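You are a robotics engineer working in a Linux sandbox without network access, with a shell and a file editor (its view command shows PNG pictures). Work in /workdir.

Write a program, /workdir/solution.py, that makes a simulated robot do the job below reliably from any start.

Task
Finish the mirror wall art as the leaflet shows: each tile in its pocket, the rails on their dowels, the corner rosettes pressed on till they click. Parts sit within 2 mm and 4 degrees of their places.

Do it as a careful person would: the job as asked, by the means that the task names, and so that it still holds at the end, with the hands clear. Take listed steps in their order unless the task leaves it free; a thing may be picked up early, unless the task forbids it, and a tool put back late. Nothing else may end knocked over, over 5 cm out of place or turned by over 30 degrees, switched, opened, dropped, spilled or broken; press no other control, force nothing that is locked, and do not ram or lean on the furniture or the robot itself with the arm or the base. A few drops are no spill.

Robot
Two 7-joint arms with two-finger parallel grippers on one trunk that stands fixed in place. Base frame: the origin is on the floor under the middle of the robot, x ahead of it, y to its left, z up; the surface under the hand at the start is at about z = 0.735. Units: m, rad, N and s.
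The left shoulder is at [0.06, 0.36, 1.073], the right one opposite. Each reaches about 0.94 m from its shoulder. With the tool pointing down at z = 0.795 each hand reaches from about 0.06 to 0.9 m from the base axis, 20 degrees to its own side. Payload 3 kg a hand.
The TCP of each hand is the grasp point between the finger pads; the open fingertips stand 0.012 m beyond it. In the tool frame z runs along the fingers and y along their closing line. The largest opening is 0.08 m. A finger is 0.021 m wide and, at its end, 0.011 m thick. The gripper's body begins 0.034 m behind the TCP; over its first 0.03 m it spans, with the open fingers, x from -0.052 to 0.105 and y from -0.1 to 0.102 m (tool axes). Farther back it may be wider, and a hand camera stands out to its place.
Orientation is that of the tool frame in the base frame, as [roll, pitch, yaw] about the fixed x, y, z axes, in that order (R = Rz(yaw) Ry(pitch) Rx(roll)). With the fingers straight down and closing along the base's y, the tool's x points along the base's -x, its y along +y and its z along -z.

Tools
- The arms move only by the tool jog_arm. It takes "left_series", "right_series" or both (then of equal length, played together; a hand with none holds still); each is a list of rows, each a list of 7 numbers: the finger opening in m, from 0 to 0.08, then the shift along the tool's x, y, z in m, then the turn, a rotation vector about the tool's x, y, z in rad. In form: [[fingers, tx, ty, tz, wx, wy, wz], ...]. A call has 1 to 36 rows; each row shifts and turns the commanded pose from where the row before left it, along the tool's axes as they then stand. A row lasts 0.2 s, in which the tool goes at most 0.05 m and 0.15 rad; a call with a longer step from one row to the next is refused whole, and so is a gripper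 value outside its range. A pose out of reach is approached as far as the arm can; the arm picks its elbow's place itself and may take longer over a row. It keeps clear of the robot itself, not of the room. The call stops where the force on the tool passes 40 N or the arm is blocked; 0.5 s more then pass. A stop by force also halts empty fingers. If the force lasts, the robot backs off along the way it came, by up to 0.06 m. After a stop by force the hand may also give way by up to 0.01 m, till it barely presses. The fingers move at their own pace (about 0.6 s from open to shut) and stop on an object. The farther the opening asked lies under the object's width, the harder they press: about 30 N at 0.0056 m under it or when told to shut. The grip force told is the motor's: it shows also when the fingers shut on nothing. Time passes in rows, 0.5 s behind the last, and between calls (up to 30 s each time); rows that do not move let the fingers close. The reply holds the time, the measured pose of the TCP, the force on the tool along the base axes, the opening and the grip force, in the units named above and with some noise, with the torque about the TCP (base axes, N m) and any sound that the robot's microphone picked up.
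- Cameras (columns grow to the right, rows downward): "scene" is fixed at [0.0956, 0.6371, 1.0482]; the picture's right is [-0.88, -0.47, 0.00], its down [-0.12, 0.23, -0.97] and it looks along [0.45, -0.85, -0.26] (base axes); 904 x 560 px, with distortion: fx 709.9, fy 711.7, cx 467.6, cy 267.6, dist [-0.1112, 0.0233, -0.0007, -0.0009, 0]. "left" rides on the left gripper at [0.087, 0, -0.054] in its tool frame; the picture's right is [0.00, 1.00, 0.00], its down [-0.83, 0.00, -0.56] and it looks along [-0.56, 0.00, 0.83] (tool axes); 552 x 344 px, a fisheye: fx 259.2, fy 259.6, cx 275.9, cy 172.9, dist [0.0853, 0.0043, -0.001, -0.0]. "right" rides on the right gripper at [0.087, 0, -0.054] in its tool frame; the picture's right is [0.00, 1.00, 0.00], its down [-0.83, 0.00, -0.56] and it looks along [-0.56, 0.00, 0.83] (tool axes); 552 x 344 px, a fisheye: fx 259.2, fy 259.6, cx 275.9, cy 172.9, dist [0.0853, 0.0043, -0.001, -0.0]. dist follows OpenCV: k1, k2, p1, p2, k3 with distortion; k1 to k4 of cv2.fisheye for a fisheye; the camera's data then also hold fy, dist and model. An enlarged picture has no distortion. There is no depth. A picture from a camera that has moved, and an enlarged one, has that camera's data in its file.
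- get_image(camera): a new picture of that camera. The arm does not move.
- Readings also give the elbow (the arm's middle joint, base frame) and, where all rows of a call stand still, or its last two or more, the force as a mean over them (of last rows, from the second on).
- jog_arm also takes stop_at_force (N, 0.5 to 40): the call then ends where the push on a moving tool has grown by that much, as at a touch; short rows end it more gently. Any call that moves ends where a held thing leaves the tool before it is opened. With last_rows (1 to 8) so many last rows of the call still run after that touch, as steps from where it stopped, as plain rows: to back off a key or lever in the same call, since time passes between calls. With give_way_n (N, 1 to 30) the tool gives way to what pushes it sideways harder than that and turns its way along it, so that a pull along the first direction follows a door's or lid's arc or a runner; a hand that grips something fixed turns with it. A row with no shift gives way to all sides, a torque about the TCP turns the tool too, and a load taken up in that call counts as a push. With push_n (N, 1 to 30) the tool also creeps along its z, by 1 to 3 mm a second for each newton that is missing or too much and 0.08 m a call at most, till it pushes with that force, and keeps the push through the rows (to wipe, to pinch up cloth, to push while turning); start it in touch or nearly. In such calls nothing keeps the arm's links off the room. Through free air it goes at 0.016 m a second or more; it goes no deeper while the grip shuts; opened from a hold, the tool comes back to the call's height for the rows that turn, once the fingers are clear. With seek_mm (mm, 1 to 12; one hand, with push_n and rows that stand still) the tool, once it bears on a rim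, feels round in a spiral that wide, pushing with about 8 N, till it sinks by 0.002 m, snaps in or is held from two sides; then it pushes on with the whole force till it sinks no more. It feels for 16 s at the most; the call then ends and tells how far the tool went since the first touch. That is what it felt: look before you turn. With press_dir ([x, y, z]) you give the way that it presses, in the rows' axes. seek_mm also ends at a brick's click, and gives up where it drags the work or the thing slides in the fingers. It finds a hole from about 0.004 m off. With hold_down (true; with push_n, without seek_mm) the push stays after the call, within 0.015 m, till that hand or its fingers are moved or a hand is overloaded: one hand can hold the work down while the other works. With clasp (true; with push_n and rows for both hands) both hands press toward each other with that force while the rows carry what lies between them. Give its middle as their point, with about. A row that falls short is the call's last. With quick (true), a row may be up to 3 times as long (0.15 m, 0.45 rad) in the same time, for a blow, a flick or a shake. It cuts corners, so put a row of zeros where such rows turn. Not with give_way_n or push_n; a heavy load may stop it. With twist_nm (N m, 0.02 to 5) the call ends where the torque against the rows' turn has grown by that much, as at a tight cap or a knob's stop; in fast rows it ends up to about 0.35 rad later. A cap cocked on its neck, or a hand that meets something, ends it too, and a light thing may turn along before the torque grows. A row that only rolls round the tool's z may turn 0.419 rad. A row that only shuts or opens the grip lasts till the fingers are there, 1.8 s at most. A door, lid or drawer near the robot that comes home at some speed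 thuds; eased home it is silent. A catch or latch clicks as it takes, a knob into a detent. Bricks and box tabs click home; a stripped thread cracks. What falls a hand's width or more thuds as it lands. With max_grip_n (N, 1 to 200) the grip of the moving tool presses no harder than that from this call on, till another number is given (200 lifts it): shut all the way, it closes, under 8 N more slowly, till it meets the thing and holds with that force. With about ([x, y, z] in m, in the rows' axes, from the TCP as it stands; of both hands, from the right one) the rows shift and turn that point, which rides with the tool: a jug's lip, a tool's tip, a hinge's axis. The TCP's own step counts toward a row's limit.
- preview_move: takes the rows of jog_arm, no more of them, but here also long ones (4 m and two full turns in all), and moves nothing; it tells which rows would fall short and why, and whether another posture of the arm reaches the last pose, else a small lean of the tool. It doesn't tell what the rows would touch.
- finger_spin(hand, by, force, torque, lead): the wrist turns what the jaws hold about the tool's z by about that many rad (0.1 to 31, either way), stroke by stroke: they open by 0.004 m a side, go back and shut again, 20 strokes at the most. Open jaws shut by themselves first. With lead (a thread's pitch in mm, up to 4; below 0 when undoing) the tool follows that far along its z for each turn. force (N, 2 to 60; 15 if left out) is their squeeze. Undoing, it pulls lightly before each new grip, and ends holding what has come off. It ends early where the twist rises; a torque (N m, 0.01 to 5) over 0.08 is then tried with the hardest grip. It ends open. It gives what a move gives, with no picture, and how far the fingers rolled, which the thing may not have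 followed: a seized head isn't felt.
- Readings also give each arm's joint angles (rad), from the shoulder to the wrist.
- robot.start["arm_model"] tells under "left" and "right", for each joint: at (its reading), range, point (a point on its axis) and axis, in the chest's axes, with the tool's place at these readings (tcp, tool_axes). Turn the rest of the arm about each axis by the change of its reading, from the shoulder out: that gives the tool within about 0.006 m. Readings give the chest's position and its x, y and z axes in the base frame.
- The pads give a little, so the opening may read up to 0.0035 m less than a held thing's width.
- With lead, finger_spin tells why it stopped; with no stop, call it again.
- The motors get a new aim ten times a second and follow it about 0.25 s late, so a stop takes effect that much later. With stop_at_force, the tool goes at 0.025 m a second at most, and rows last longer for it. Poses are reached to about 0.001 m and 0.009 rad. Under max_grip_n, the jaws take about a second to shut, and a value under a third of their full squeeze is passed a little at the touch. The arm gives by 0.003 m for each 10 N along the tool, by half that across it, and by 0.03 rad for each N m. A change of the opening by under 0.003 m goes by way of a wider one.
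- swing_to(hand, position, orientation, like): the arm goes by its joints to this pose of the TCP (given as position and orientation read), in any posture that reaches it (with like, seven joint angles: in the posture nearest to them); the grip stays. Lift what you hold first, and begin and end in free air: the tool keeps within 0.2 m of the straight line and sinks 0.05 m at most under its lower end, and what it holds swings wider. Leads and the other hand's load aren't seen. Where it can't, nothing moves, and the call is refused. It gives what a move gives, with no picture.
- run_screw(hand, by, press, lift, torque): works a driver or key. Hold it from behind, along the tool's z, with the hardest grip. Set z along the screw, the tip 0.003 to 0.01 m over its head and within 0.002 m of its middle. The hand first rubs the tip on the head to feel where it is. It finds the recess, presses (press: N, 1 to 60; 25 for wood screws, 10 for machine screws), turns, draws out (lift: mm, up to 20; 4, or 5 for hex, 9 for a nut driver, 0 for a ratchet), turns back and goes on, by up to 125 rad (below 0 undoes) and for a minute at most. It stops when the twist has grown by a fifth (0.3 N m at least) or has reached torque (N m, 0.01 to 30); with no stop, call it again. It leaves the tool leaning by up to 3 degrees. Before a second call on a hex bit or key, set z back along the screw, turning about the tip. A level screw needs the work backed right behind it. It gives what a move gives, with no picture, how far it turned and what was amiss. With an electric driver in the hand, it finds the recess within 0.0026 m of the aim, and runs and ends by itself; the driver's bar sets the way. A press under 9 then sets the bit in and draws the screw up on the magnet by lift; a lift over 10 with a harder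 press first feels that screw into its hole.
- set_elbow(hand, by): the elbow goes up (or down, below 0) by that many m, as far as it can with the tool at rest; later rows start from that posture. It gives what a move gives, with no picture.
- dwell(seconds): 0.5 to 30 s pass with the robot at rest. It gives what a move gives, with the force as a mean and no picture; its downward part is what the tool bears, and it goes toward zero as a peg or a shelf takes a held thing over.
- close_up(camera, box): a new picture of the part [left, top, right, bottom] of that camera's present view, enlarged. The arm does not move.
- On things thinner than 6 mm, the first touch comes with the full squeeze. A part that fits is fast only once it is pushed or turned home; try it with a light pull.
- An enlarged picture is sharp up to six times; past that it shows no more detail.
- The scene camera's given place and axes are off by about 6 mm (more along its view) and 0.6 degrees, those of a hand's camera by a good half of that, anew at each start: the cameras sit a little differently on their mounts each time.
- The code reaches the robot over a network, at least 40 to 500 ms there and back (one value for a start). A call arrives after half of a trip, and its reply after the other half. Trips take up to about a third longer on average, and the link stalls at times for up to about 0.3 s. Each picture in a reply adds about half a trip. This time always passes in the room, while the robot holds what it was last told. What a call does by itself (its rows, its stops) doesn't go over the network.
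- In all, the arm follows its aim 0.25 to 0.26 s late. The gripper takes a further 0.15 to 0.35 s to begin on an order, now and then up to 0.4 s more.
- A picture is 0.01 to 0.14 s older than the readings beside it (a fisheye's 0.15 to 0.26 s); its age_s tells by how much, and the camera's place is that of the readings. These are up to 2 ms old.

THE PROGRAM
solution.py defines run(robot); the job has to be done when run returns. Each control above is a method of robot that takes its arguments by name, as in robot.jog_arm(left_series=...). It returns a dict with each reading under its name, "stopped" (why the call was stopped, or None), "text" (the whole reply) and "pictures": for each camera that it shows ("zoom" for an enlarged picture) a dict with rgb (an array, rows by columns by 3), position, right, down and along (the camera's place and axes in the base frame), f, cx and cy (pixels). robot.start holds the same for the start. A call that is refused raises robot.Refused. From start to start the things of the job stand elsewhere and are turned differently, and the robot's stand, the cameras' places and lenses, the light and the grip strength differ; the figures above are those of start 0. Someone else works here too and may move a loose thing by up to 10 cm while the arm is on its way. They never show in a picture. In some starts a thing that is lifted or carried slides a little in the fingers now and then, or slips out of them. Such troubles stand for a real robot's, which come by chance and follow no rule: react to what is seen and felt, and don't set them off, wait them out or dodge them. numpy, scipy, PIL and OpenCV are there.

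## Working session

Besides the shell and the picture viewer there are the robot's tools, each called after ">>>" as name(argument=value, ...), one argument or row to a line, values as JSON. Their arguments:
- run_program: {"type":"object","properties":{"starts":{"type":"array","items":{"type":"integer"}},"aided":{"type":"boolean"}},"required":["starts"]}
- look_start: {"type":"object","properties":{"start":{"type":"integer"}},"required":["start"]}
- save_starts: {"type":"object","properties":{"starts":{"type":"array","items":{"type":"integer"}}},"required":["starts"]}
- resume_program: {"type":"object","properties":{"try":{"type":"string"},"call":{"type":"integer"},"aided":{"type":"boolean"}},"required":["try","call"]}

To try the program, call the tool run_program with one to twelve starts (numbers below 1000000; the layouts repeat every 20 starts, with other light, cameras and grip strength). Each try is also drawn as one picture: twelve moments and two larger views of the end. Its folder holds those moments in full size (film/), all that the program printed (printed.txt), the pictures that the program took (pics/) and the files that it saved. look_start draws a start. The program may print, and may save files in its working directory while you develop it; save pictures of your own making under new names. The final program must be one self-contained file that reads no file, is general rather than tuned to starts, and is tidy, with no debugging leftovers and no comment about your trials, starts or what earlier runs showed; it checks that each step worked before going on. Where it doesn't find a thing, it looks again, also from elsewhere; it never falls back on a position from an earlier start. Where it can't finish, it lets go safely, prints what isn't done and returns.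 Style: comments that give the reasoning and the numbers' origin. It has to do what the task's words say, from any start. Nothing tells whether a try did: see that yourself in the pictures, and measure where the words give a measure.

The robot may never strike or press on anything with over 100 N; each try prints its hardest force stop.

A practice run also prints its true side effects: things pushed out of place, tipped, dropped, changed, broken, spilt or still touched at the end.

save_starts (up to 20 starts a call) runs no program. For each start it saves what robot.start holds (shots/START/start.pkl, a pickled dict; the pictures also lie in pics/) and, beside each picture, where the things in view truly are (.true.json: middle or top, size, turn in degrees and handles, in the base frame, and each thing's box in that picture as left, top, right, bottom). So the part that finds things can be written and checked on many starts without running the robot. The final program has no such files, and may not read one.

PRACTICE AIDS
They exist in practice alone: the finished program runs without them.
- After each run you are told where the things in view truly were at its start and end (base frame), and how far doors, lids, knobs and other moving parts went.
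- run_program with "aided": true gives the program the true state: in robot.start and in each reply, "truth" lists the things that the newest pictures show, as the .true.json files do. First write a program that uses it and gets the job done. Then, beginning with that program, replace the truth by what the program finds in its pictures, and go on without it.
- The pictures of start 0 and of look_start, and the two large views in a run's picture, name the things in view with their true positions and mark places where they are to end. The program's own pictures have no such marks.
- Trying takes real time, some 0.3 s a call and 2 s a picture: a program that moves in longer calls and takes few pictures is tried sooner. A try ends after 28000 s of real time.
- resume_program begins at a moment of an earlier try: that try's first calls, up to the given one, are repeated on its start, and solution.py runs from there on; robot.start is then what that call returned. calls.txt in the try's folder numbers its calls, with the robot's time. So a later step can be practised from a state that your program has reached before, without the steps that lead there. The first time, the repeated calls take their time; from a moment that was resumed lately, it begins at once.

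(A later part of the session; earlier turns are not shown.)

>>> run_program(
  starts=[204,208,201,203,207,211],
  aided=true,
)

```text
start 204: the program ran to its end; ended at 1259 s after 546 calls; force stops 0; side effects: none; picture: runs/058_start204/film.png
truly, at the start (base frame, m): painted art panel middle [0.355, -0.243, 0.745], turned -87.0 degrees; gold mirror tile middle [0.607, 0.153, 0.742], turned 65.0 degrees; black mirror tile middle [0.513, -0.06, 0.742], turned -76.0 degrees; silver mirror tile middle [0.479, 0.216, 0.742], turned -27.0 degrees; silver mirror tile middle [0.29, 0.064, 0.742], turned 80.0 degrees; gold mirror tile middle [0.285, -0.013, 0.742], turned -89.0 degrees; silver mirror tile middle [0.417, 0.018, 0.742], turned -55.0 degrees; black mirror tile middle [0.347, 0.188, 0.742], turned -111.0 degrees; black mirror tile middle [0.505, 0.152, 0.742], turned 35.0 degrees; silver mirror tile middle [0.429, 0.164, 0.742], turned -9.0 degrees; gold mirror tile middle [0.349, -0.006, 0.742], turned -88.0 degrees; long frame rail middle [0.361, -0.434, 0.746], turned 3.0 degrees; long frame rail middle [0.422, -0.508, 0.746], turned -1.0 degrees; short frame rail middle [0.312, -0.623, 0.746], turned 3.0 degrees; short frame rail middle [0.428, -0.563, 0.746], turned 5.0 degrees; corner rosette middle [0.578, -0.104, 0.754], turned -129.0 degrees
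truly, at the end (base frame, m): painted art panel middle [0.355, -0.243, 0.745], turned -87.0 degrees; gold mirror tile middle [0.377, -0.162, 0.758], turned -75.0 degrees; black mirror tile middle [0.386, -0.198, 0.758], turned -75.0 degrees; silver mirror tile middle [0.399, -0.243, 0.758], turned -75.0 degrees; silver mirror tile middle [0.335, -0.169, 0.758], turned -75.0 degrees; gold mirror tile middle [0.347, -0.216, 0.758], turned -75.0 degrees; silver mirror tile middle [0.362, -0.268, 0.758], turned -75.0 degrees; black mirror tile middle [0.375, -0.31, 0.758], turned -75.0 degrees; black mirror tile middle [0.309, -0.238, 0.758], turned -75.0 degrees; silver mirror tile middle [0.321, -0.284, 0.758], turned -75.0 degrees; gold mirror tile middle [0.332, -0.321, 0.758], turned -75.0 degrees; long frame rail middle [0.452, -0.237, 0.755], turned 93.0 degrees; long frame rail middle [0.259, -0.249, 0.755], turned -87.0 degrees; short frame rail middle [0.363, -0.379, 0.755], turned 3.0 degrees; short frame rail middle [0.348, -0.107, 0.755], turned 3.0 degrees; corner rosette middle [0.578, -0.104, 0.754], turned -129.0 degrees
Looking again: the right arm stopped in row 5 (right hand): the arm was blocked (arm near the robot's body); the commanded pose is now the measured one.
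Looking again: dev stop.
Not done: rosette, rosette, rosette, rosette

start 208: the program ran to its end; ended at 719 s after 376 calls; force stops 0; side effects: none; picture: runs/058_start208/film.png
truly, at the start (base frame, m): painted art panel middle [0.555, -0.289, 0.745], turned -88.0 degrees; gold mirror tile middle [0.697, 0.117, 0.742], turned -25.0 degrees; black mirror tile middle [0.664, -0.046, 0.742], turned 164.0 degrees; silver mirror tile middle [0.858, 0.022, 0.742], turned -170.0 degrees; silver mirror tile middle [0.741, 0.005, 0.742], turned -115.0 degrees; gold mirror tile middle [0.55, 0.002, 0.742], turned 86.0 degrees; silver mirror tile middle [0.603, 0.069, 0.742], turned 174.0 degrees; black mirror tile middle [0.464, 0.091, 0.742], turned -104.0 degrees; black mirror tile middle [0.527, 0.178, 0.742], turned -146.0 degrees; silver mirror tile middle [0.562, -0.076, 0.742], turned -179.0 degrees; gold mirror tile middle [0.532, 0.089, 0.742], turned 122.0 degrees; long frame rail middle [0.626, -0.475, 0.746], turned -1.0 degrees; long frame rail middle [0.632, -0.53, 0.746], turned -3.0 degrees; short frame rail middle [0.635, -0.58, 0.746], turned 6.0 degrees; short frame rail middle [0.605, -0.63, 0.746], turned 2.0 degrees; corner rosette middle [0.715, -0.238, 0.754], turned 88.0 degrees
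truly, at the end (base frame, m): painted art panel middle [0.555, -0.289, 0.745], turned -88.0 degrees; gold mirror tile middle [0.578, -0.206, 0.761], turned -79.0 degrees; black mirror tile middle [0.587, -0.246, 0.758], turned -77.0 degrees; silver mirror tile middle [0.599, -0.29, 0.758], turned -76.0 degrees; silver mirror tile middle [0.535, -0.212, 0.761], turned -75.0 degrees; gold mirror tile middle [0.55, -0.264, 0.761], turned -75.0 degrees; silver mirror tile middle [0.562, -0.317, 0.761], turned -76.0 degrees; black mirror tile middle [0.574, -0.361, 0.761], turned -75.0 degrees; black mirror tile middle [0.51, -0.283, 0.758], turned -76.0 degrees; silver mirror tile middle [0.521, -0.33, 0.758], turned -75.0 degrees; gold mirror tile middle [0.529, -0.364, 0.761], turned -74.0 degrees; long frame rail middle [0.626, -0.475, 0.746], turned -1.0 degrees; long frame rail middle [0.632, -0.53, 0.746], turned -3.0 degrees; short frame rail middle [0.635, -0.58, 0.746], turned 6.0 degrees; short frame rail middle [0.605, -0.63, 0.746], turned 2.0 degrees; corner rosette middle [0.715, -0.238, 0.754], turned 88.0 degrees
Looking again: dev stop.
Not done: long rail, long rail, short rail, short rail, rosette, rosette, rosette, rosette

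start 201: the program ran to its end; ended at 754 s after 400 calls; force stops 0; side effects: none; picture: runs/058_start201/film.png
truly, at the start (base frame, m): painted art panel middle [0.415, -0.267, 0.745], turned -93.0 degrees; gold mirror tile middle [0.424, 0.177, 0.742], turned -62.0 degrees; black mirror tile middle [0.584, 0.0, 0.742], turned -149.0 degrees; silver mirror tile middle [0.719, 0.025, 0.742], turned 3.0 degrees; silver mirror tile middle [0.347, 0.128, 0.742], turned 58.0 degrees; gold mirror tile middle [0.442, -0.042, 0.742], turned 76.0 degrees; silver mirror tile middle [0.448, 0.098, 0.742], turned -109.0 degrees; black mirror tile middle [0.599, -0.108, 0.742], turned 162.0 degrees; black mirror tile middle [0.612, 0.095, 0.742], turned 164.0 degrees; silver mirror tile middle [0.375, 0.043, 0.742], turned -31.0 degrees; gold mirror tile middle [0.334, -0.058, 0.742], turned -149.0 degrees; long frame rail middle [0.524, -0.459, 0.746], turned 177.0 degrees; long frame rail middle [0.401, -0.521, 0.746], turned 178.0 degrees; short frame rail middle [0.388, -0.579, 0.746], turned 8.0 degrees; short frame rail middle [0.466, -0.654, 0.746], turned -161.0 degrees; corner rosette middle [0.511, -0.038, 0.754], turned 111.0 degrees
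truly, at the end (base frame, m): painted art panel middle [0.415, -0.267, 0.745], turned -93.0 degrees; gold mirror tile middle [0.445, -0.188, 0.758], turned -81.0 degrees; black mirror tile middle [0.451, -0.227, 0.758], turned -81.0 degrees; silver mirror tile middle [0.458, -0.273, 0.758], turned -81.0 degrees; silver mirror tile middle [0.402, -0.191, 0.758], turned -81.0 degrees; gold mirror tile middle [0.411, -0.241, 0.761], turned -81.0 degrees; silver mirror tile middle [0.419, -0.292, 0.761], turned -81.0 degrees; black mirror tile middle [0.426, -0.339, 0.761], turned -81.0 degrees; black mirror tile middle [0.37, -0.258, 0.758], turned -80.0 degrees; silver mirror tile middle [0.377, -0.307, 0.761], turned -81.0 degrees; gold mirror tile middle [0.382, -0.341, 0.758], turned -81.0 degrees; long frame rail middle [0.524, -0.459, 0.746], turned 177.0 degrees; long frame rail middle [0.401, -0.521, 0.746], turned 178.0 degrees; short frame rail middle [0.388, -0.579, 0.746], turned 8.0 degrees; short frame rail middle [0.466, -0.654, 0.746], turned -161.0 degrees; corner rosette middle [0.511, -0.038, 0.754], turned 111.0 degrees
Looking again: the silver tile 53 x 30 has been moved.
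Looking again: dev stop.
Not done: long rail, long rail, short rail, short rail, rosette, rosette, rosette, rosette

start 203: the program ran to its end; ended at 688 s after 386 calls; force stops 0; side effects: none; picture: runs/058_start203/film.png
truly, at the start (base frame, m): painted art panel middle [0.528, -0.231, 0.745], turned 86.0 degrees; gold mirror tile middle [0.533, 0.242, 0.742], turned -162.0 degrees; black mirror tile middle [0.619, 0.003, 0.742], turned 15.0 degrees; silver mirror tile middle [0.831, 0.017, 0.742], turned 41.0 degrees; silver mirror tile middle [0.428, 0.094, 0.742], turned -88.0 degrees; gold mirror tile middle [0.448, -0.015, 0.742], turned 34.0 degrees; silver mirror tile middle [0.404, 0.223, 0.742], turned 113.0 degrees; black mirror tile middle [0.492, 0.162, 0.742], turned 2.0 degrees; black mirror tile middle [0.518, 0.073, 0.742], turned 4.0 degrees; silver mirror tile middle [0.707, 0.068, 0.742], turned 29.0 degrees; gold mirror tile middle [0.732, -0.094, 0.742], turned -89.0 degrees; long frame rail middle [0.526, -0.422, 0.746], turned -2.0 degrees; long frame rail middle [0.518, -0.469, 0.746], turned -4.0 degrees; short frame rail middle [0.474, -0.538, 0.746], turned -2.0 degrees; short frame rail middle [0.486, -0.597, 0.746], turned -7.0 degrees; corner rosette middle [0.588, 0.081, 0.754], turned -92.0 degrees
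truly, at the end (base frame, m): painted art panel middle [0.528, -0.231, 0.745], turned 86.0 degrees; gold mirror tile middle [0.497, -0.308, 0.758], turned 98.0 degrees; black mirror tile middle [0.492, -0.274, 0.761], turned 99.0 degrees; silver mirror tile middle [0.485, -0.226, 0.758], turned 98.0 degrees; silver mirror tile middle [0.539, -0.304, 0.761], turned 98.0 degrees; gold mirror tile middle [0.533, -0.258, 0.76], turned 96.0 degrees; silver mirror tile middle [0.524, -0.204, 0.758], turned 98.0 degrees; black mirror tile middle [0.519, -0.162, 0.758], turned 98.0 degrees; black mirror tile middle [0.573, -0.239, 0.761], turned 98.0 degrees; silver mirror tile middle [0.567, -0.195, 0.758], turned 99.0 degrees; gold mirror tile middle [0.561, -0.158, 0.758], turned 98.0 degrees; long frame rail middle [0.526, -0.422, 0.746], turned -2.0 degrees; long frame rail middle [0.518, -0.469, 0.746], turned -4.0 degrees; short frame rail middle [0.474, -0.538, 0.746], turned -2.0 degrees; short frame rail middle [0.486, -0.597, 0.746], turned -7.0 degrees; corner rosette middle [0.588, 0.081, 0.754], turned -92.0 degrees
Looking again: dev stop.
Not done: long rail, long rail, short rail, short rail, rosette, rosette, rosette, rosette

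start 207: the program ran to its end; ended at 676 s after 366 calls; force stops 0; side effects: none; picture: runs/058_start207/film.png
truly, at the start (base frame, m): painted art panel middle [0.425, -0.227, 0.745], turned -84.0 degrees; gold mirror tile middle [0.592, 0.18, 0.742], turned -171.0 degrees; black mirror tile middle [0.444, 0.017, 0.742], turned -140.0 degrees; silver mirror tile middle [0.425, 0.161, 0.742], turned 29.0 degrees; silver mirror tile middle [0.306, 0.116, 0.742], turned 93.0 degrees; gold mirror tile middle [0.33, 0.034, 0.742], turned -11.0 degrees; silver mirror tile middle [0.523, 0.081, 0.742], turned 148.0 degrees; black mirror tile middle [0.536, 0.008, 0.742], turned -26.0 degrees; black mirror tile middle [0.399, 0.095, 0.742], turned 172.0 degrees; silver mirror tile middle [0.394, -0.037, 0.742], turned -174.0 degrees; gold mirror tile middle [0.701, 0.12, 0.742], turned -159.0 degrees; long frame rail middle [0.403, -0.425, 0.746], turned -3.0 degrees; long frame rail middle [0.428, -0.489, 0.746], turned 1.0 degrees; short frame rail middle [0.383, -0.528, 0.746], turned 0.0 degrees; short frame rail middle [0.441, -0.584, 0.746], turned 5.0 degrees; corner rosette middle [0.62, -0.109, 0.754], turned -26.0 degrees
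truly, at the end (base frame, m): painted art panel middle [0.426, -0.227, 0.745], turned -84.0 degrees; gold mirror tile middle [0.442, -0.144, 0.758], turned -72.0 degrees; black mirror tile middle [0.454, -0.18, 0.758], turned -72.0 degrees; silver mirror tile middle [0.468, -0.223, 0.761], turned -72.0 degrees; silver mirror tile middle [0.4, -0.153, 0.761], turned -71.0 degrees; gold mirror tile middle [0.417, -0.201, 0.758], turned -72.0 degrees; silver mirror tile middle [0.435, -0.253, 0.758], turned -72.0 degrees; black mirror tile middle [0.448, -0.293, 0.758], turned -71.0 degrees; black mirror tile middle [0.38, -0.225, 0.758], turned -71.0 degrees; silver mirror tile middle [0.394, -0.271, 0.758], turned -72.0 degrees; gold mirror tile middle [0.406, -0.306, 0.758], turned -72.0 degrees; long frame rail middle [0.403, -0.425, 0.746], turned -3.0 degrees; long frame rail middle [0.428, -0.489, 0.746], turned 1.0 degrees; short frame rail middle [0.383, -0.528, 0.746], turned 0.0 degrees; short frame rail middle [0.441, -0.584, 0.746], turned 5.0 degrees; corner rosette middle [0.62, -0.109, 0.754], turned -26.0 degrees
Looking again: dev stop.
Not done: long rail, long rail, short rail, short rail, rosette, rosette, rosette, rosette

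start 211: the program ran to its end; ended at 664 s after 368 calls; force stops 0; side effects: none; picture: runs/058_start211/film.png
truly, at the start (base frame, m): painted art panel middle [0.362, -0.19, 0.745], turned -88.0 degrees; gold mirror tile middle [0.416, 0.263, 0.742], turned 179.0 degrees; black mirror tile middle [0.23, 0.017, 0.742], turned -108.0 degrees; silver mirror tile middle [0.294, 0.07, 0.742], turned 92.0 degrees; silver mirror tile middle [0.354, 0.095, 0.742], turned -30.0 degrees; gold mirror tile middle [0.37, 0.176, 0.742], turned 42.0 degrees; silver mirror tile middle [0.562, 0.172, 0.742], turned 66.0 degrees; black mirror tile middle [0.567, -0.018, 0.742], turned -162.0 degrees; black mirror tile middle [0.495, 0.093, 0.742], turned 139.0 degrees; silver mirror tile middle [0.455, 0.184, 0.742], turned -91.0 degrees; gold mirror tile middle [0.643, 0.09, 0.742], turned -55.0 degrees; long frame rail middle [0.351, -0.378, 0.746], turned -1.0 degrees; long frame rail middle [0.414, -0.421, 0.746], turned 1.0 degrees; short frame rail middle [0.315, -0.48, 0.746], turned -6.0 degrees; short frame rail middle [0.314, -0.56, 0.746], turned -3.0 degrees; corner rosette middle [0.292, 0.0, 0.754], turned -1.0 degrees
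truly, at the end (base frame, m): painted art panel middle [0.362, -0.19, 0.745], turned -88.0 degrees; gold mirror tile middle [0.385, -0.109, 0.758], turned -76.0 degrees; black mirror tile middle [0.393, -0.143, 0.761], turned -75.0 degrees; silver mirror tile middle [0.406, -0.191, 0.758], turned -76.0 degrees; silver mirror tile middle [0.342, -0.115, 0.758], turned -76.0 degrees; gold mirror tile middle [0.355, -0.163, 0.758], turned -76.0 degrees; silver mirror tile middle [0.368, -0.217, 0.758], turned -76.0 degrees; black mirror tile middle [0.38, -0.257, 0.758], turned -76.0 degrees; black mirror tile middle [0.317, -0.187, 0.761], turned -76.0 degrees; silver mirror tile middle [0.329, -0.232, 0.758], turned -76.0 degrees; gold mirror tile middle [0.338, -0.268, 0.758], turned -77.0 degrees; long frame rail middle [0.351, -0.378, 0.746], turned -1.0 degrees; long frame rail middle [0.414, -0.421, 0.746], turned 1.0 degrees; short frame rail middle [0.315, -0.48, 0.746], turned -6.0 degrees; short frame rail middle [0.314, -0.56, 0.746], turned -3.0 degrees; corner rosette middle [0.292, 0.0, 0.754], turned -1.0 degrees
Looking again: dev stop.
Not done: long rail, long rail, short rail, short rail, rosette, rosette, rosette, rosette
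```

```bash
cd /workdir; ls; ls src src_ctx12b; diff -r src src_ctx12b && echo same; wc -l src/*.py; ls runs | tail -20
```

```text
dev
pics
runs
shots
solution.py
src
src_ctx10a
src_ctx11a
src_ctx12a
src_ctx12b
src_ctx5
src_ctx6
src_ctx7
src_ctx8a
src_ctx9a
start0
src:
a_doc.py
a_geom.py
b_kit.py
c_vision.py
d_survey.py
e_arm.py
f_plan.py
g_job.py

src_ctx12b:
a_doc.py
a_geom.py
b_kit.py
c_vision.py
d_survey.py
e_arm.py
f_plan.py
g_job.py
same
     8 src/a_doc.py
   152 src/a_geom.py
   130 src/b_kit.py
   251 src/c_vision.py
   296 src/d_survey.py
   289 src/e_arm.py
   277 src/f_plan.py
   598 src/g_job.py
  2001 total
055_start149
056_start135
057_start200
057_start201
057_start202
057_start203
057_start204
057_start205
057_start206
057_start207
057_start208
057_start209
057_start210
057_start211
058_start201
058_start203
058_start204
058_start207
058_start208
058_start211
```

```bash
cd /workdir; cat src/g_job.py
```

```text
# ---------------------------------------------------------------- the job

AMPLE = 0.025                                      # room for the links that covers the errors of the arm's model
ROOMY = 0.016                                      # more room than a twisted or a folded arm counts as having
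PANEL_FOUND = 0.58                                 # the panel matches by 0.65 to 0.95, a wrong pose by 0.55 at most


def around(pose, half_x, half_y, z=0.0):
    """The corners of a patch to take a picture of."""
    return carry(pose, ring(rectangle(half_x, half_y), z))


class Job(Bench):
    """Each part is set by the hand that does it more easily; the other is parked meanwhile."""

    def __init__(self, robot):
        super().__init__([Arm(robot, "right"), Arm(robot, "left")])
        self.working, self.surveys, self.overviews = self.arms[1], 0, []
        self.worked_at = []                        # only near these places can a part have fallen over
        self.open_seat = None                      # a seat that has been worked on but not yet been checked

    # ---- getting about

    def in_turn(self):
        return sorted(self.arms, key=lambda arm: arm is not self.working)

    def turn_to(self, arm):
        if arm is not self.working:
            self.park(self.working)
            self.working = arm

    def park(self, arm):
        """On its own side, and higher than the other arm's wrist comes."""
        place = (0.42, -0.4 * arm.mirror, 1.3)
        self.travel(arm, hand_pose(place, 0))
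        if np.linalg.norm(arm.position - place) > 0.1:
            raise Trouble(f"the {arm.side} arm does not get out of the way")

    def prepare(self, arm, goal, onward=(), need=0.0):
        """Gets the empty arm into a posture that leads to a goal and onward with the leeway needed, if there is one.

        The arm lets its elbow drift as it moves, and the wall may be only 0.23 m beside the shoulder.
        """
        way, stage, posture = self.route(arm, arm.pose, goal), arm.stage(goal), None
        leeway = self.leeway(arm, [*way, *onward]) if way else -1.0
        way = leeway < (AMPLE if onward else need) and self.route(arm, stage, goal)
        if way:
            postures = arm.postures(stage)
            leeways = self.leeway(arm, [stage, *way, *onward], postures).clip(None, 2 * AMPLE)
            if leeways.max() > (leeway + 3 * MM if leeway > need else need):
                leeway, posture = leeways.max(), postures[leeways.argmax()]
        if leeway > need:
            self.turn_to(arm)
        if posture is not None:
            self.follow(arm, arm.stage(arm.pose))
            arm.swing(stage, posture)
        return leeway > need

    def follow(self, arm, goal, rest=2):
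        """Goes the route to a goal. If a link would come too near to something, the elbow is raised when the hand is up."""
        way = self.route(arm, arm.pose, goal, arm.load, arm.held)
        if not way:
            raise Trouble(f"the {arm.side} hand finds no way")
        if self.leeway(arm, way) < -5 * MM:
            arm.move(way[0])
            arm.raise_elbow()
        arm.move(*way, rest=rest)

    def travel(self, arm, goal, rest=2):
        self.turn_to(arm)
        if self.room is None:                      # nothing is known yet, but the hands start high above it all
            return arm.move(goal, rest=rest)
        if not arm.load and not self.prepare(arm, goal):
            raise Trouble(f"the {arm.side} arm finds no way")
        self.worked_at += [goal[:3, 3]] * int(goal[2, 3] < CRUISE + 0.01)
        self.follow(arm, goal, rest)

    def can_do(self, arm, goal, onward, need):
        """Makes the arm ready to go to a goal and onward, if it can do that and also get away again."""
        back = onward is not None and self.retreat(arm, [goal, *onward][-1])
        return bool(back and self.prepare(arm, goal, onward + back, need) and
                    arm.can_follow(self.route(arm, arm.pose, goal) + onward + back[:1]))

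    def look_at(self, pose, radius, skip, yaw=None):
        """A picture of the patch round a pose, if a hand gets there; with skip, from another place than before."""
        for need, arm in itertools.product((ROOMY, 0.0), self.in_turn()):
            poses = list(itertools.islice(self.vantages(arm, pose[:3, 3], radius, yaw), skip + 4))
            for vantage in poses[skip:] + poses[:skip]:
                if self.can_do(arm, vantage, [], need):
                    arm.grip = OPEN
                    self.travel(arm, vantage, rest=3)
                    return arm.look(carry(pose, ring(circle(radius, 8), 0.01)))
        return None

    def look_at_panel(self, pose, radius, skip, yaw):
        view = self.look_at(pose, radius, skip, yaw)
        if view is None:
            raise Trouble("there is no place to look at the panel from")
        return view

    # ---- finding things

    def survey(self):
        """Looks over the whole table from six places, a little others each time, and finds all that is on it."""
        arm, views = self.arms[0], []
        arm.grip, off = OPEN, 0.015 * (heading(0.8 + 2.4 * self.surveys) - heading(0.8))      # never farther out
        self.surveys += 1
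        for x, pitch, ys in ((0.52, 0.1, (-0.41, -0.16, 0.14)), (0.38, 0.38, (0.14, -0.16, -0.41))):
            for y in ys:
                pose = hand_pose((0, 0, 0), 0, toward(np.pi, pitch))
                self.travel(arm, shifted(pose, off + (x, y, 1.16) - carry(pose, MOUNT[:3, 3])), rest=3)
                views.append(arm.look())
        self.room = Room(views)
        known, self.panel = self.panel, self.room.panel_guess()
        self.room.find_leaflets(self.panel)
        self.find_panel([self.panel, self.panel @ flat(0, 0, np.pi, 0)] + ([] if known is None else [known]))
        if arm.mount is MOUNT:
            self.calibrate(arm)
            for view in views:
                view.mount = arm.mount
            self.room = Room(views)
        self.room.find_leaflets(self.panel)
        if self.arms[1].mount is MOUNT:
            self.calibrate(self.arms[1])
        if self.open_seat:
            self.check()
        self.overviews, self.things = views, []
        self.things = self.unexplained()

    def unexplained(self):
        return find_things(self.overviews, self.room, panel_with(self.filled), self.panel, self.wanted(), self.things)

    def dropped(self):
        return [shape for shape in self.wanted() if any(shape in arm.dropped for arm in self.arms)]

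    def wanted(self):
        return list(dict.fromkeys(seat.shape for seat in self.empty()))

    def find_panel(self, guesses):
        """Its outline is the same when turned by a half; only the pockets tell which way round it lies."""
        for skip in range(3):
            view = self.look_at_panel(self.panel, 0.17, skip, 0.0)
            spread = sliding(0.01, 0.05, 0.01, 0.02) if view.mount is MOUNT else sliding(0.01, 0.05)
            pose, match = max((fit_pose(view, panel_with(self.filled), guess, spread, sliding(0.015, 0.04, 1.6 * spread[2]))
                               for guess in guesses), key=lambda fit: fit[1])
            if match > PANEL_FOUND:
                self.panel = flat(*pose[:2, 3], yaw_of(pose))
                return
        raise Trouble("the panel is not found")

    def calibrate(self, arm):
        """Finds how the camera really sits on a hand, from four views of the panel at several yaws and pitches.

        The first arm's views also fix the panel's pose; the second then needs less variety.
        """
        target, sightings, known = self.panel[:3, 3] + UP * 0.02, [], arm is not self.arms[0]
        for by, pitch, distance in ((1.2, 0.1, 0.26), (-0.3, 0.1, 0.22), (0, 0.55, 0.3), (-1.5, 0.45, 0.26),
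                                    (-0.7, 0.0, 0.3), (0.6, 0.0, 0.3), (0, 0.25, 0.26), (0, -0.15, 0.28)):
            vantage = camera_pose(target, distance, arm.bearing(target) + by * arm.mirror, pitch)
            if len(sightings) < 4 and arm.strain(vantage) < 0.5 and self.can_do(arm, vantage, [], 0.0):
                self.travel(arm, vantage, rest=4)
                view = arm.look(around(self.panel, 0.135, 0.1, 0.02))
                pose, match = fit_pose(view, PANEL, self.panel, sliding(0.01, 0.05, 0.01, 0.02), sliding(0.015, 0.03, 0.016))
                sightings += [(view, pose)] * (match > PANEL_FOUND)
        mount, panel, error = calibrate(sightings, self.panel, known)
        if len(sightings) < 3 - known or error > 1.0:              # good views agree within 0.45 pixels
            raise Trouble(f"the {arm.side} camera's views of the panel do not agree")
        arm.mount, self.panel = mount, panel

    def track_panel(self, view, covers=()):
        """The panel is light and slides under a part that is led in, so each picture of it corrects its pose.

        Shadows beside the tiles can mimic a shift of 3 mm, so a large one has to fit clearly better.
        """
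        model, covers = panel_with(self.filled), view.fingers() + list(covers)
        pose, match = fit_pose(view, model, self.panel, sliding(0.5 * MM, 0.003), (), covers)
        slid, better = fit_pose(view, model, self.panel, sliding(2 * MM, 0.01), sliding(4 * MM, 0.015), covers)
        if better > match + 0.08:
            pose, match = slid, better
        # From so near, few of its edges are in sight, and those in shadow.
        # Each survey that has found it in place adds trust.
        if match < PANEL_FOUND - 0.12 - 0.015 * min(self.setbacks, 12):
            raise Trouble("the panel has moved")
        self.panel = pose

    def inspect(self, thing):
        """Settles by a close look what a thing is and where it stands."""
        shapes = [shape for shape in self.wanted() if (shape.kind == "rail") == thing.is_rail]
        shapes = [thing.sort] if thing.doubt > 0.01 else shapes    # a wide search also meets other parts
        near = any(apart(place, thing.spot) < 0.15 for place in self.worked_at)
        shapes += [fallen for shape in shapes for fallen in shape.fallen           # only a fall turns a flat tile over
                   if shape in self.dropped() or (near and shape.kind != "tile")]
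        spot = thing.pose[:3, 3] if thing.match > GOOD else np.array([*thing.spot[:2], TABLE])
        view = self.look_at(frame(spot), (0.14 if thing.is_rail else 0.06) + thing.doubt / 2, thing.looks)
        if view is None:
            guesses = []
        elif thing.is_rail:                        # a rail beside it would fit just as well
            beside = [other.solid for other in self.things
                      if other.match > GOOD + 0.1 and other.solid.gap(thing.solid) > 2 * MM]
            view.heeded[covered_by(view, beside, 3)] = 0
            guesses = identify(view, shapes, spot, 0.028 + thing.doubt, yaw_of(thing.pose), 0.12 + 6 * thing.doubt)
        else:
            guesses = identify(view, shapes, spot, 0.014 + thing.doubt)
        thing.looks += 1
        if guesses and guesses[0][0] > GOOD:
            lump = thing.match <= GOOD and thing.solid
            thing.guesses, (thing.match, thing.shape, pose) = guesses, guesses[0]
            thing.stands_at(pose)
            if lump and thing.is_rail:             # two rails that touch have looked like one thing
                self.things += [other for other in self.unexplained() if other.solid.gap(lump) < 0]
            thing.settled = len(guesses) < 2 or thing.match > guesses[1][0] + 0.05 or thing.looks > 2
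        elif thing.looks > 1 and thing.match > GOOD + 0.1:
            raise Trouble(f"the {thing.shape.name} has been moved")
        elif thing.looks > 1:
            thing.guesses, thing.shape, thing.settled = [], None, True

    def candidates(self, seats):
        """The things that belong in these seats, one by one. Rails lie in a row toward the wall and go from its open end."""
        needed, given = [seat.shape for seat in seats], []
        rails = needed[0].kind == "rail"

        def promise(thing):
            if thing.settled or thing.is_rail != rails:
                return thing.match * (thing.sort in needed)
            # Glare may have hidden a thing's shape, but nothing that lies among our parts is left out.
            guesses = [match - 2 * (thing.match - match) for match, shape, _ in thing.guesses if shape.upright in needed]
            return max([match for match in guesses if match > GOOD - 0.1] + [0.01 / apart(thing.spot, self.panel[:3, 3])])

        def rank(thing):
            return min(promise(thing), GOOD) + 0.01 * (thing.spot[1] if rails else promise(thing))

        while needed and (left := [thing for thing in self.things if thing not in given and promise(thing)]):
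            thing = max(left, key=rank)
            if thing.settled:
                given.append(thing)
                needed.remove(thing.sort)
                yield thing
            else:
                self.inspect(thing)

    # ---- handling

    def rehearse(self, thing, ways, need):
        """The first of the best few ways that its arm can really follow; that arm is made ready for it."""
        for arm, (_, grip, opening, goal, seat) in itertools.islice(ways, 16):
            pick = thing.pose @ grip
            if self.can_do(arm, pick, self.route(arm, pick, goal @ grip, thing, inverse(grip)), need):
                return arm, grip, opening, goal, seat
        return None

    def take(self, arm, thing, grip, opening):
        shape, arm.grip = thing.shape, opening
        self.travel(arm, shifted(thing.pose @ grip, UP * HOVER), rest=3)
        view = arm.look(around(thing.pose, min(shape.radius, 0.07) + 0.015, 0.045, 0.01))
        # From here a rail's ends are out of sight, so the close look's value along it stands.
        free = np.array([shape.kind != "rail", 1, thing.aloft, 0, 0, bool(shape.period) / shape.radius])
        pose, match = fit_pose(view, shape, thing.pose, 2 * MM * free + sliding(0, 0, 0, 0.03 * thing.aloft), 4 * MM * free)
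        if match < GOOD - 0.1:                     # in the hand's shadow a black tile matches by 0.5, an empty place by 0.3
            raise Trouble(f"the {shape.name} has been moved")
        thing.stands_at(pose)
        arm.move(shifted(pose @ grip, UP * (HOVER - 8 * MM)))
        arm.settle(shifted(pose @ grip, UP * (HOVER - 8 * MM)))
        self.grasp(arm, thing, pose, grip)

    def grasp(self, arm, thing, pose, grip):
        """From right before it, takes hold of a thing that is at a pose."""
        name, width = thing.shape.name, np.ptp(thing.shape.corners @ grip[:3, 1])
        if arm.jog(arm.rows([pose @ grip], 3 * MM), stop_at_force=6):
            arm.mishaps.append(pose @ grip)
            raise Trouble(f"something is in the way of the fingers at the {name}")
        arm.settle(pose @ grip)
        arm.fingers(0)
        # The pads give about 1.5 mm. A part that leans on the panel may be caught across its corners.
        if abs(arm.opening - width + 1.5 * MM) > (10 if thing.aloft else 2.5) * MM:
< truncated lines 277-328 >
...ts top, where they may slide by any part of the stroke.

        Off a tile's front edge they could flip it. So a tile goes 10 mm at a time, and only while a
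        picture shows that it still reaches 8 mm ahead of them; they begin 4 mm behind its middle.
        """
        shape, pose, start, length = thing.shape, thing.pose, arm.pose, np.linalg.norm(shift)
        count = round(length / 0.01) if shape.kind == "tile" else 1
        ahead = carry(pose, UP * shape.height / 2) + shift / length * 4 * MM - arm.position
        # The arm's steps make the push waver by 3 N, so it takes about 10 N to keep a steady hold.
        press = dict(push_n=10, press_dir=(-start[2, :3]).tolist(), hold_down=True)
        arm.jog(arm.rows([start] * 4), **press)
        for share in np.arange(1, count + 1) / count:
            arm.jog(arm.rows([shifted(start, share * shift + UP * (arm.position[2] - start[2, 3]))], length / 25), **press)
            pose = shifted(pose, shift / count / 2)
            if shape.kind == "tile":
                pose, match = fit_pose(arm.look(), shape, pose, sliding(4 * MM, 0.1), sliding(9 * MM, 0.15))
                if match < GOOD - 0.1 or shape.hull.at(pose).heights(arm.position + ahead).max() > 0:
                    break
        thing.moved_to(pose, max(0.01, length / count / 2))

    def pull(self, thing, need):
        for arm in self.in_turn():
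            for tool, opening, shift in itertools.islice(self.drags(arm, thing), 40):
                if self.can_do(arm, tool, [shifted(tool, shift)], need):
                    self.drag(arm, thing, tool, opening, shift)
                    return True
        return False

    def ferry(self, thing, need, righting=False):
        """Carries a thing to another place on the table, and rights it on the way if asked."""
        for arm in self.in_turn():
            ways = self.onto_table(arm, thing, self.picks(arm, thing, thing.pose, not righting)[:4], righting)
            way = self.rehearse(thing, zip(itertools.repeat(arm), ways), need)
            if way:
                self.take(arm, thing, *way[1:3])
                self.set_down(arm, way[3])
                return True
        return False

    def pass_over(self, thing, need):
        """Turns a fallen rail or tile by passing it from hand to hand."""
        for giver, taker in itertools.permutations(self.in_turn()):
            for way, (_, grip, opening, goal, _) in self.passes(giver, taker, thing):
                if self.rehearse(thing, [(giver, way)], need):
                    self.take(giver, thing, *way[1:3])
                    self.travel(giver, way[3] @ inverse(giver.held))
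                    self.take_over(giver, taker, grip, opening, goal)
                    self.set_down(taker, goal)
                    return True
        return False

    def take_over(self, giver, taker, grip, opening, goal):
        """The second hand takes what the first holds out. However that goes, the hand that is left empty clears off."""
        thing, pose, back = giver.load, giver.pose @ giver.held, frame((0, 0, -0.04))
        self.working, taker.grip, tool = taker, opening, pose @ grip
        try:
            onward = self.route(taker, tool, goal @ grip, thing, inverse(grip))
            if not (onward and self.prepare(taker, tool @ back, onward) and taker.can_follow([tool @ back, tool])):
                raise Trouble(f"the {taker.side} hand does not reach the other")
            self.travel(taker, tool @ back)
            self.grasp(taker, thing, pose, grip)
            thing.stands_at(goal)                  # this hand could not lay it back where it came from
        finally:
            empty, full = (giver, taker) if taker.load else (taker, giver)
            self.working, empty.load = empty, None
            empty.fingers(opening + 5 * MM)
            empty.move(empty.pose @ back, step=0.02)
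            self.turn_to(full)

    def tip_up(self, thing, need):
        """Turns a fallen rosette with one hand. One that stands on its gem may be tipped any way."""
        for _ in range(1 if thing.shape.period else 8):
            if self.ferry(thing, need, True):
                return True
            thing.stands_at(thing.pose @ flat(0, 0, 0 if thing.shape.period else np.pi / 4, 0))
        return False

    def bring_near(self, thing, need):
        """Stands up, carries or drags a thing that can't go straight to its seat; returns whether it could."""
        stood = thing.fallen and (self.tip_up if thing.shape.kind == "rosette" else self.pass_over)(thing, need)
        return stood or self.ferry(thing, need) or self.pull(thing, need)

    def seek_on_panel(self, sort):
        """The thing of this sort that lies on the panel, if any. Each likely place of a wide view gets a close look."""
        find = functools.partial(find_aloft, sort=sort, room=self.room, panel=self.panel, seats=self.filled)
        others = [thing.solid for thing in self.things
                  if thing.match > GOOD + 0.15 or clearance([thing.solid], self.built(), 0.015) >= 0.015]
        skip, passed = (self.surveys + 1) % 3, []
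        wide = self.look_at_panel(frame(self.panel[:3, 3]), 0.18 + sort.radius / 2, skip, None)
        while len(passed) < 3 and (rough := find(wide, others + passed, self.panel, 0.2, np.pi)):
            pose = rough[0][2]
            guesses = find(self.look_at_panel(frame(pose[:3, 3]), sort.radius + 0.04, skip, None), others, pose, 0.025, 0.2)
            if guesses and guesses[0][0] > 0.59:   # from near, a part matches by 0.63 to 0.82, a streak by 0.55 at most
                return Thing(guesses)
            passed.append(Thing(rough).solid)
        return None

    def clear_panel(self, sort):
        """If the table is short of a part that has slipped, it may be on the panel, where the survey is blind.
        From there it is carried back to the table."""
        seats = [seat for seat in self.empty() if seat.shape is sort]
        on_table = sum(clearance([thing.solid], self.built(), 0) > -3 * MM for thing in self.candidates(seats))
        thing = on_table < len(seats) and self.seek_on_panel(sort)
        if thing:
            self.things = [other for other in self.things if other.solid.gap(thing.solid) > 0] + [thing]
            if not (self.ferry(thing, ROOMY) or self.ferry(thing, 0.0)):
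                raise Trouble(f"a {sort.name} lies on the panel, out of reach")

    def insert(self, arm, seat, goal):
        """Leads the held part into its seat and lets go. Its bevel takes up 2 mm; where that is not
        enough, the touch gives its true height, and a new picture then gives its place."""
        shape, rests = seat.shape, RESTS[seat.shape.kind]
        place, arm.clicked = inverse(self.panel) @ goal, False
        self.travel(arm, shifted(goal @ inverse(arm.held), UP * (CRUISE - 0.01 - goal[2, 3])), rest=3)
        view = self.look_in_hand(arm)
        self.track_panel(view, [shape.hull.at(view.tool @ arm.held)])
        self.open_seat = seat
        # The last tries are beside the seat, in mm; a long part's place is least sure along its length.
        beside = [(2, 0), (-2, 0), (0, 1.5), (0, -1.5), (4, 0), (-4, 0), (6.5, 0), (-6.5, 0)]
        for x, y in [(0, 0)] * 3 + list(beside if shape.period else circle(1.3, 8)):
            goal = self.panel @ place
            above = goal @ flat(x * MM, y * MM, 0, rests[-1] + 2.5 * MM) @ inverse(arm.held)
            if not arm.jog(arm.rows([above], 5 * MM), stop_at_force=6):
                arm.settle(above)
            elif arm.position[2] > above[2, 3] + 5 * MM:
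                raise Trouble(f"something lies on the seat of the {shape.name}")
            if self.push_home(arm, seat, goal):
                return
            # It has come to rest above its seat, sunk in by about half its bevel.
            pose = arm.pose @ arm.held
            error = min(goal[2, 3] + np.array(rests) - 0.8 * MM - pose[2, 3], key=abs)
            arm.held = inverse(arm.pose) @ shifted(pose, UP * error)
            arm.move(shifted(arm.pose, UP * 8 * MM), step=4 * MM, rest=3)
            view = self.look_in_hand(arm, touched=True)
            self.track_panel(view, [shape.hull.at(view.tool @ arm.held)])
        raise Trouble(f"the {shape.name} does not go in")

    def push_home(self, arm, seat, goal):
        """Lowers the held part with a light hand; returns whether it went in."""
        entry = RESTS[seat.shape.kind][0]

        def left():
            return (arm.pose @ arm.held)[2, 3] - goal[2, 3]

        # A bevel that leads the part aside may stop the first, lightest push.
        for force in (4, 7):
            if left() > 1.2 * MM:
                arm.lower(left() + (0.5 * MM if seat.shape.kind != "rosette" else 0), force)
        if seat.shape.kind == "tile" and 1.8 * MM < left() < 0.7 * entry:         # it is past the rim, but rubs
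            arm.lower(left() + 2 * MM, 12)
        if seat.shape.kind == "rosette":           # a firmer push leads it onto the stud; it clicks 1 mm above its seat
            for force, below in ((14, entry), (20, entry / 2), (30, entry / 2)):
                if left() < below and not arm.clicked:
                    arm.lower(left() + force * 0.3 * MM, force)
            return arm.clicked or left() < 2 * MM
        return left() < 0.45 * entry

    def sits(self, view, seat):
        """Whether the picture shows the part in its seat. One that rides high looks shifted by nearly as much."""
        shape, pose = seat.shape, self.panel @ seat.pose
        covers = view.fingers() + [solid.at(self.panel) for solid in panel_with(set(self.filled) - {seat}).solids]
        swing = bool(shape.period) / shape.radius
        fit, match = fit_pose(view, shape, pose, sliding(2 * MM, 2 * MM * swing), sliding(4 * MM, 3 * MM * swing), covers)
        off = np.linalg.norm(carry(fit, shape.corners) - carry(pose, shape.corners), axis=1).max()
        return match > GOOD and off < 1.7 * MM

    def check(self, felt=False, clicked=False):
        """Looks at the seat last worked on; returns whether its part is in it.

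        Unless a tile was felt to go in, the look is from its long side, where riding high shows best,
        and counts only at a slant: from straight above, an empty pocket looks just like its tile.
        """
        seat, shape = self.open_seat, self.open_seat.shape
        for skip in range(3):
            pose = self.panel @ seat.pose
            across = shape.kind == "rail" or (shape.kind == "tile" and not felt)
            yaw = wrap(2 * yaw_of(pose) + np.pi) / 2 if across else yaw_and_lean(self.working.pose)[0]
            view = self.look_at_panel(pose, max(0.09, shape.radius + 0.02), skip, yaw)
            self.track_panel(view, [shape.hull.at(pose)])
            slant = apart(view.camera[:3, 3], pose[:3, 3]) / (view.camera[2, 3] - pose[2, 3])
            if clicked or (self.sits(view, seat) and (felt or shape.kind != "tile" or slant > 0.25)):
                self.filled.append(seat)
                break
        self.open_seat = None
        return seat in self.filled

    def mount_next(self):
        """Puts one more part of the leaflet's present step in place, or else brings one nearer.

        A cramped arm is used only if moving the part does not help.
        """
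        empty, awkward = self.empty(), []
        for thing in self.candidates([seat for seat in empty if seat.step == empty[0].step]):
            if self.mount(thing, ROOMY if thing.moves < 2 else 0.0):
                return
            awkward.append(thing)
        for act, need in ((self.bring_near, ROOMY), (self.mount, 0.0), (self.bring_near, 0.0)):
            if any(act(thing, need) for thing in awkward):
                return
        raise Trouble(f"no part for step {empty[0].step} is " + ("within reach" if awkward else "found"))

    def mount(self, thing, need):
        """Takes a thing straight to its seat; returns whether an arm has a way for that."""
        ways = [(arm, way) for arm in self.arms for way in self.onto_seats(arm, thing, thing.pose)[:8]]
        way = self.rehearse(thing, sorted(ways, key=lambda item: item[1][0] + 0.4 * (item[0] is not self.working)), need)
        if not way:
            return False
        arm, grip, opening, goal, seat = way
        self.take(arm, thing, grip, opening)
        self.insert(arm, seat, goal)
        left_at, clicked = arm.pose, arm.clicked
        self.let_go(arm)
        self.things.remove(thing)
        if self.check(True, clicked):
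            return True
        # It rides high, or it is not the part it seemed to be: it is taken out just as it was left.
        arm.grip = thing.shape.width + 6 * MM
        self.travel(arm, shifted(left_at, UP * HOVER))
        arm.settle(shifted(left_at, UP * HOVER))
        self.grasp(arm, thing, left_at @ inverse(grip), grip)
        raise Trouble(f"the {seat.shape.name} is not in its seat")

    def free_hands(self):
        """Stands what a hand holds back where it came from, and takes the hand up."""
        arm = next((arm for arm in self.arms if arm.load), self.working)
        if arm.load:
            self.open_seat = None
            try:
                self.set_down(arm, arm.load.pose)
            except Trouble:
                if arm.load:                       # there is no way back, so it is put down where the hand is
                    arm.lower(arm.position[2] - TABLE, 4, 3 * MM)
                    self.let_go(arm)
        if arm.position[2] < CRUISE + 0.03:
            arm.grip = max(arm.grip, arm.opening + 5.5 * MM) if arm.opening > 5 * MM else arm.grip
            arm.fingers(arm.grip)
            arm.move(shifted(arm.pose, UP * 0.05), step=0.01)

    def work(self):
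        """Follows the leaflet step by step. After any trouble the table is surveyed anew."""
        known = False
        while self.empty() and self.setbacks < 24:
            try:
                if not known:
                    self.free_hands()
                    self.survey()
                    for sort in self.dropped():
                        self.clear_panel(sort)
                    known = True
                else:
                    done = len(self.filled)
                    self.mount_next()
                    self.setbacks = 0 if len(self.filled) > done else self.setbacks + 1
            except Trouble as trouble:
                print(f"Looking again: {trouble}.")
                known, self.setbacks = False, self.setbacks + 2


def run(robot):
    job = Job(robot)
    try:
        job.work()
    except robot.Refused as refusal:
        print("The robot refused a call:", refusal)
    try:
        job.free_hands()
        job.park(job.working)
    except (Trouble, robot.Refused) as trouble:
        print("While clearing the hands:", trouble)
    missing = [seat.shape.name for seat in job.empty()]
    print("Not done: " + ", ".join(missing) if missing else "The wall art is finished.")
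```

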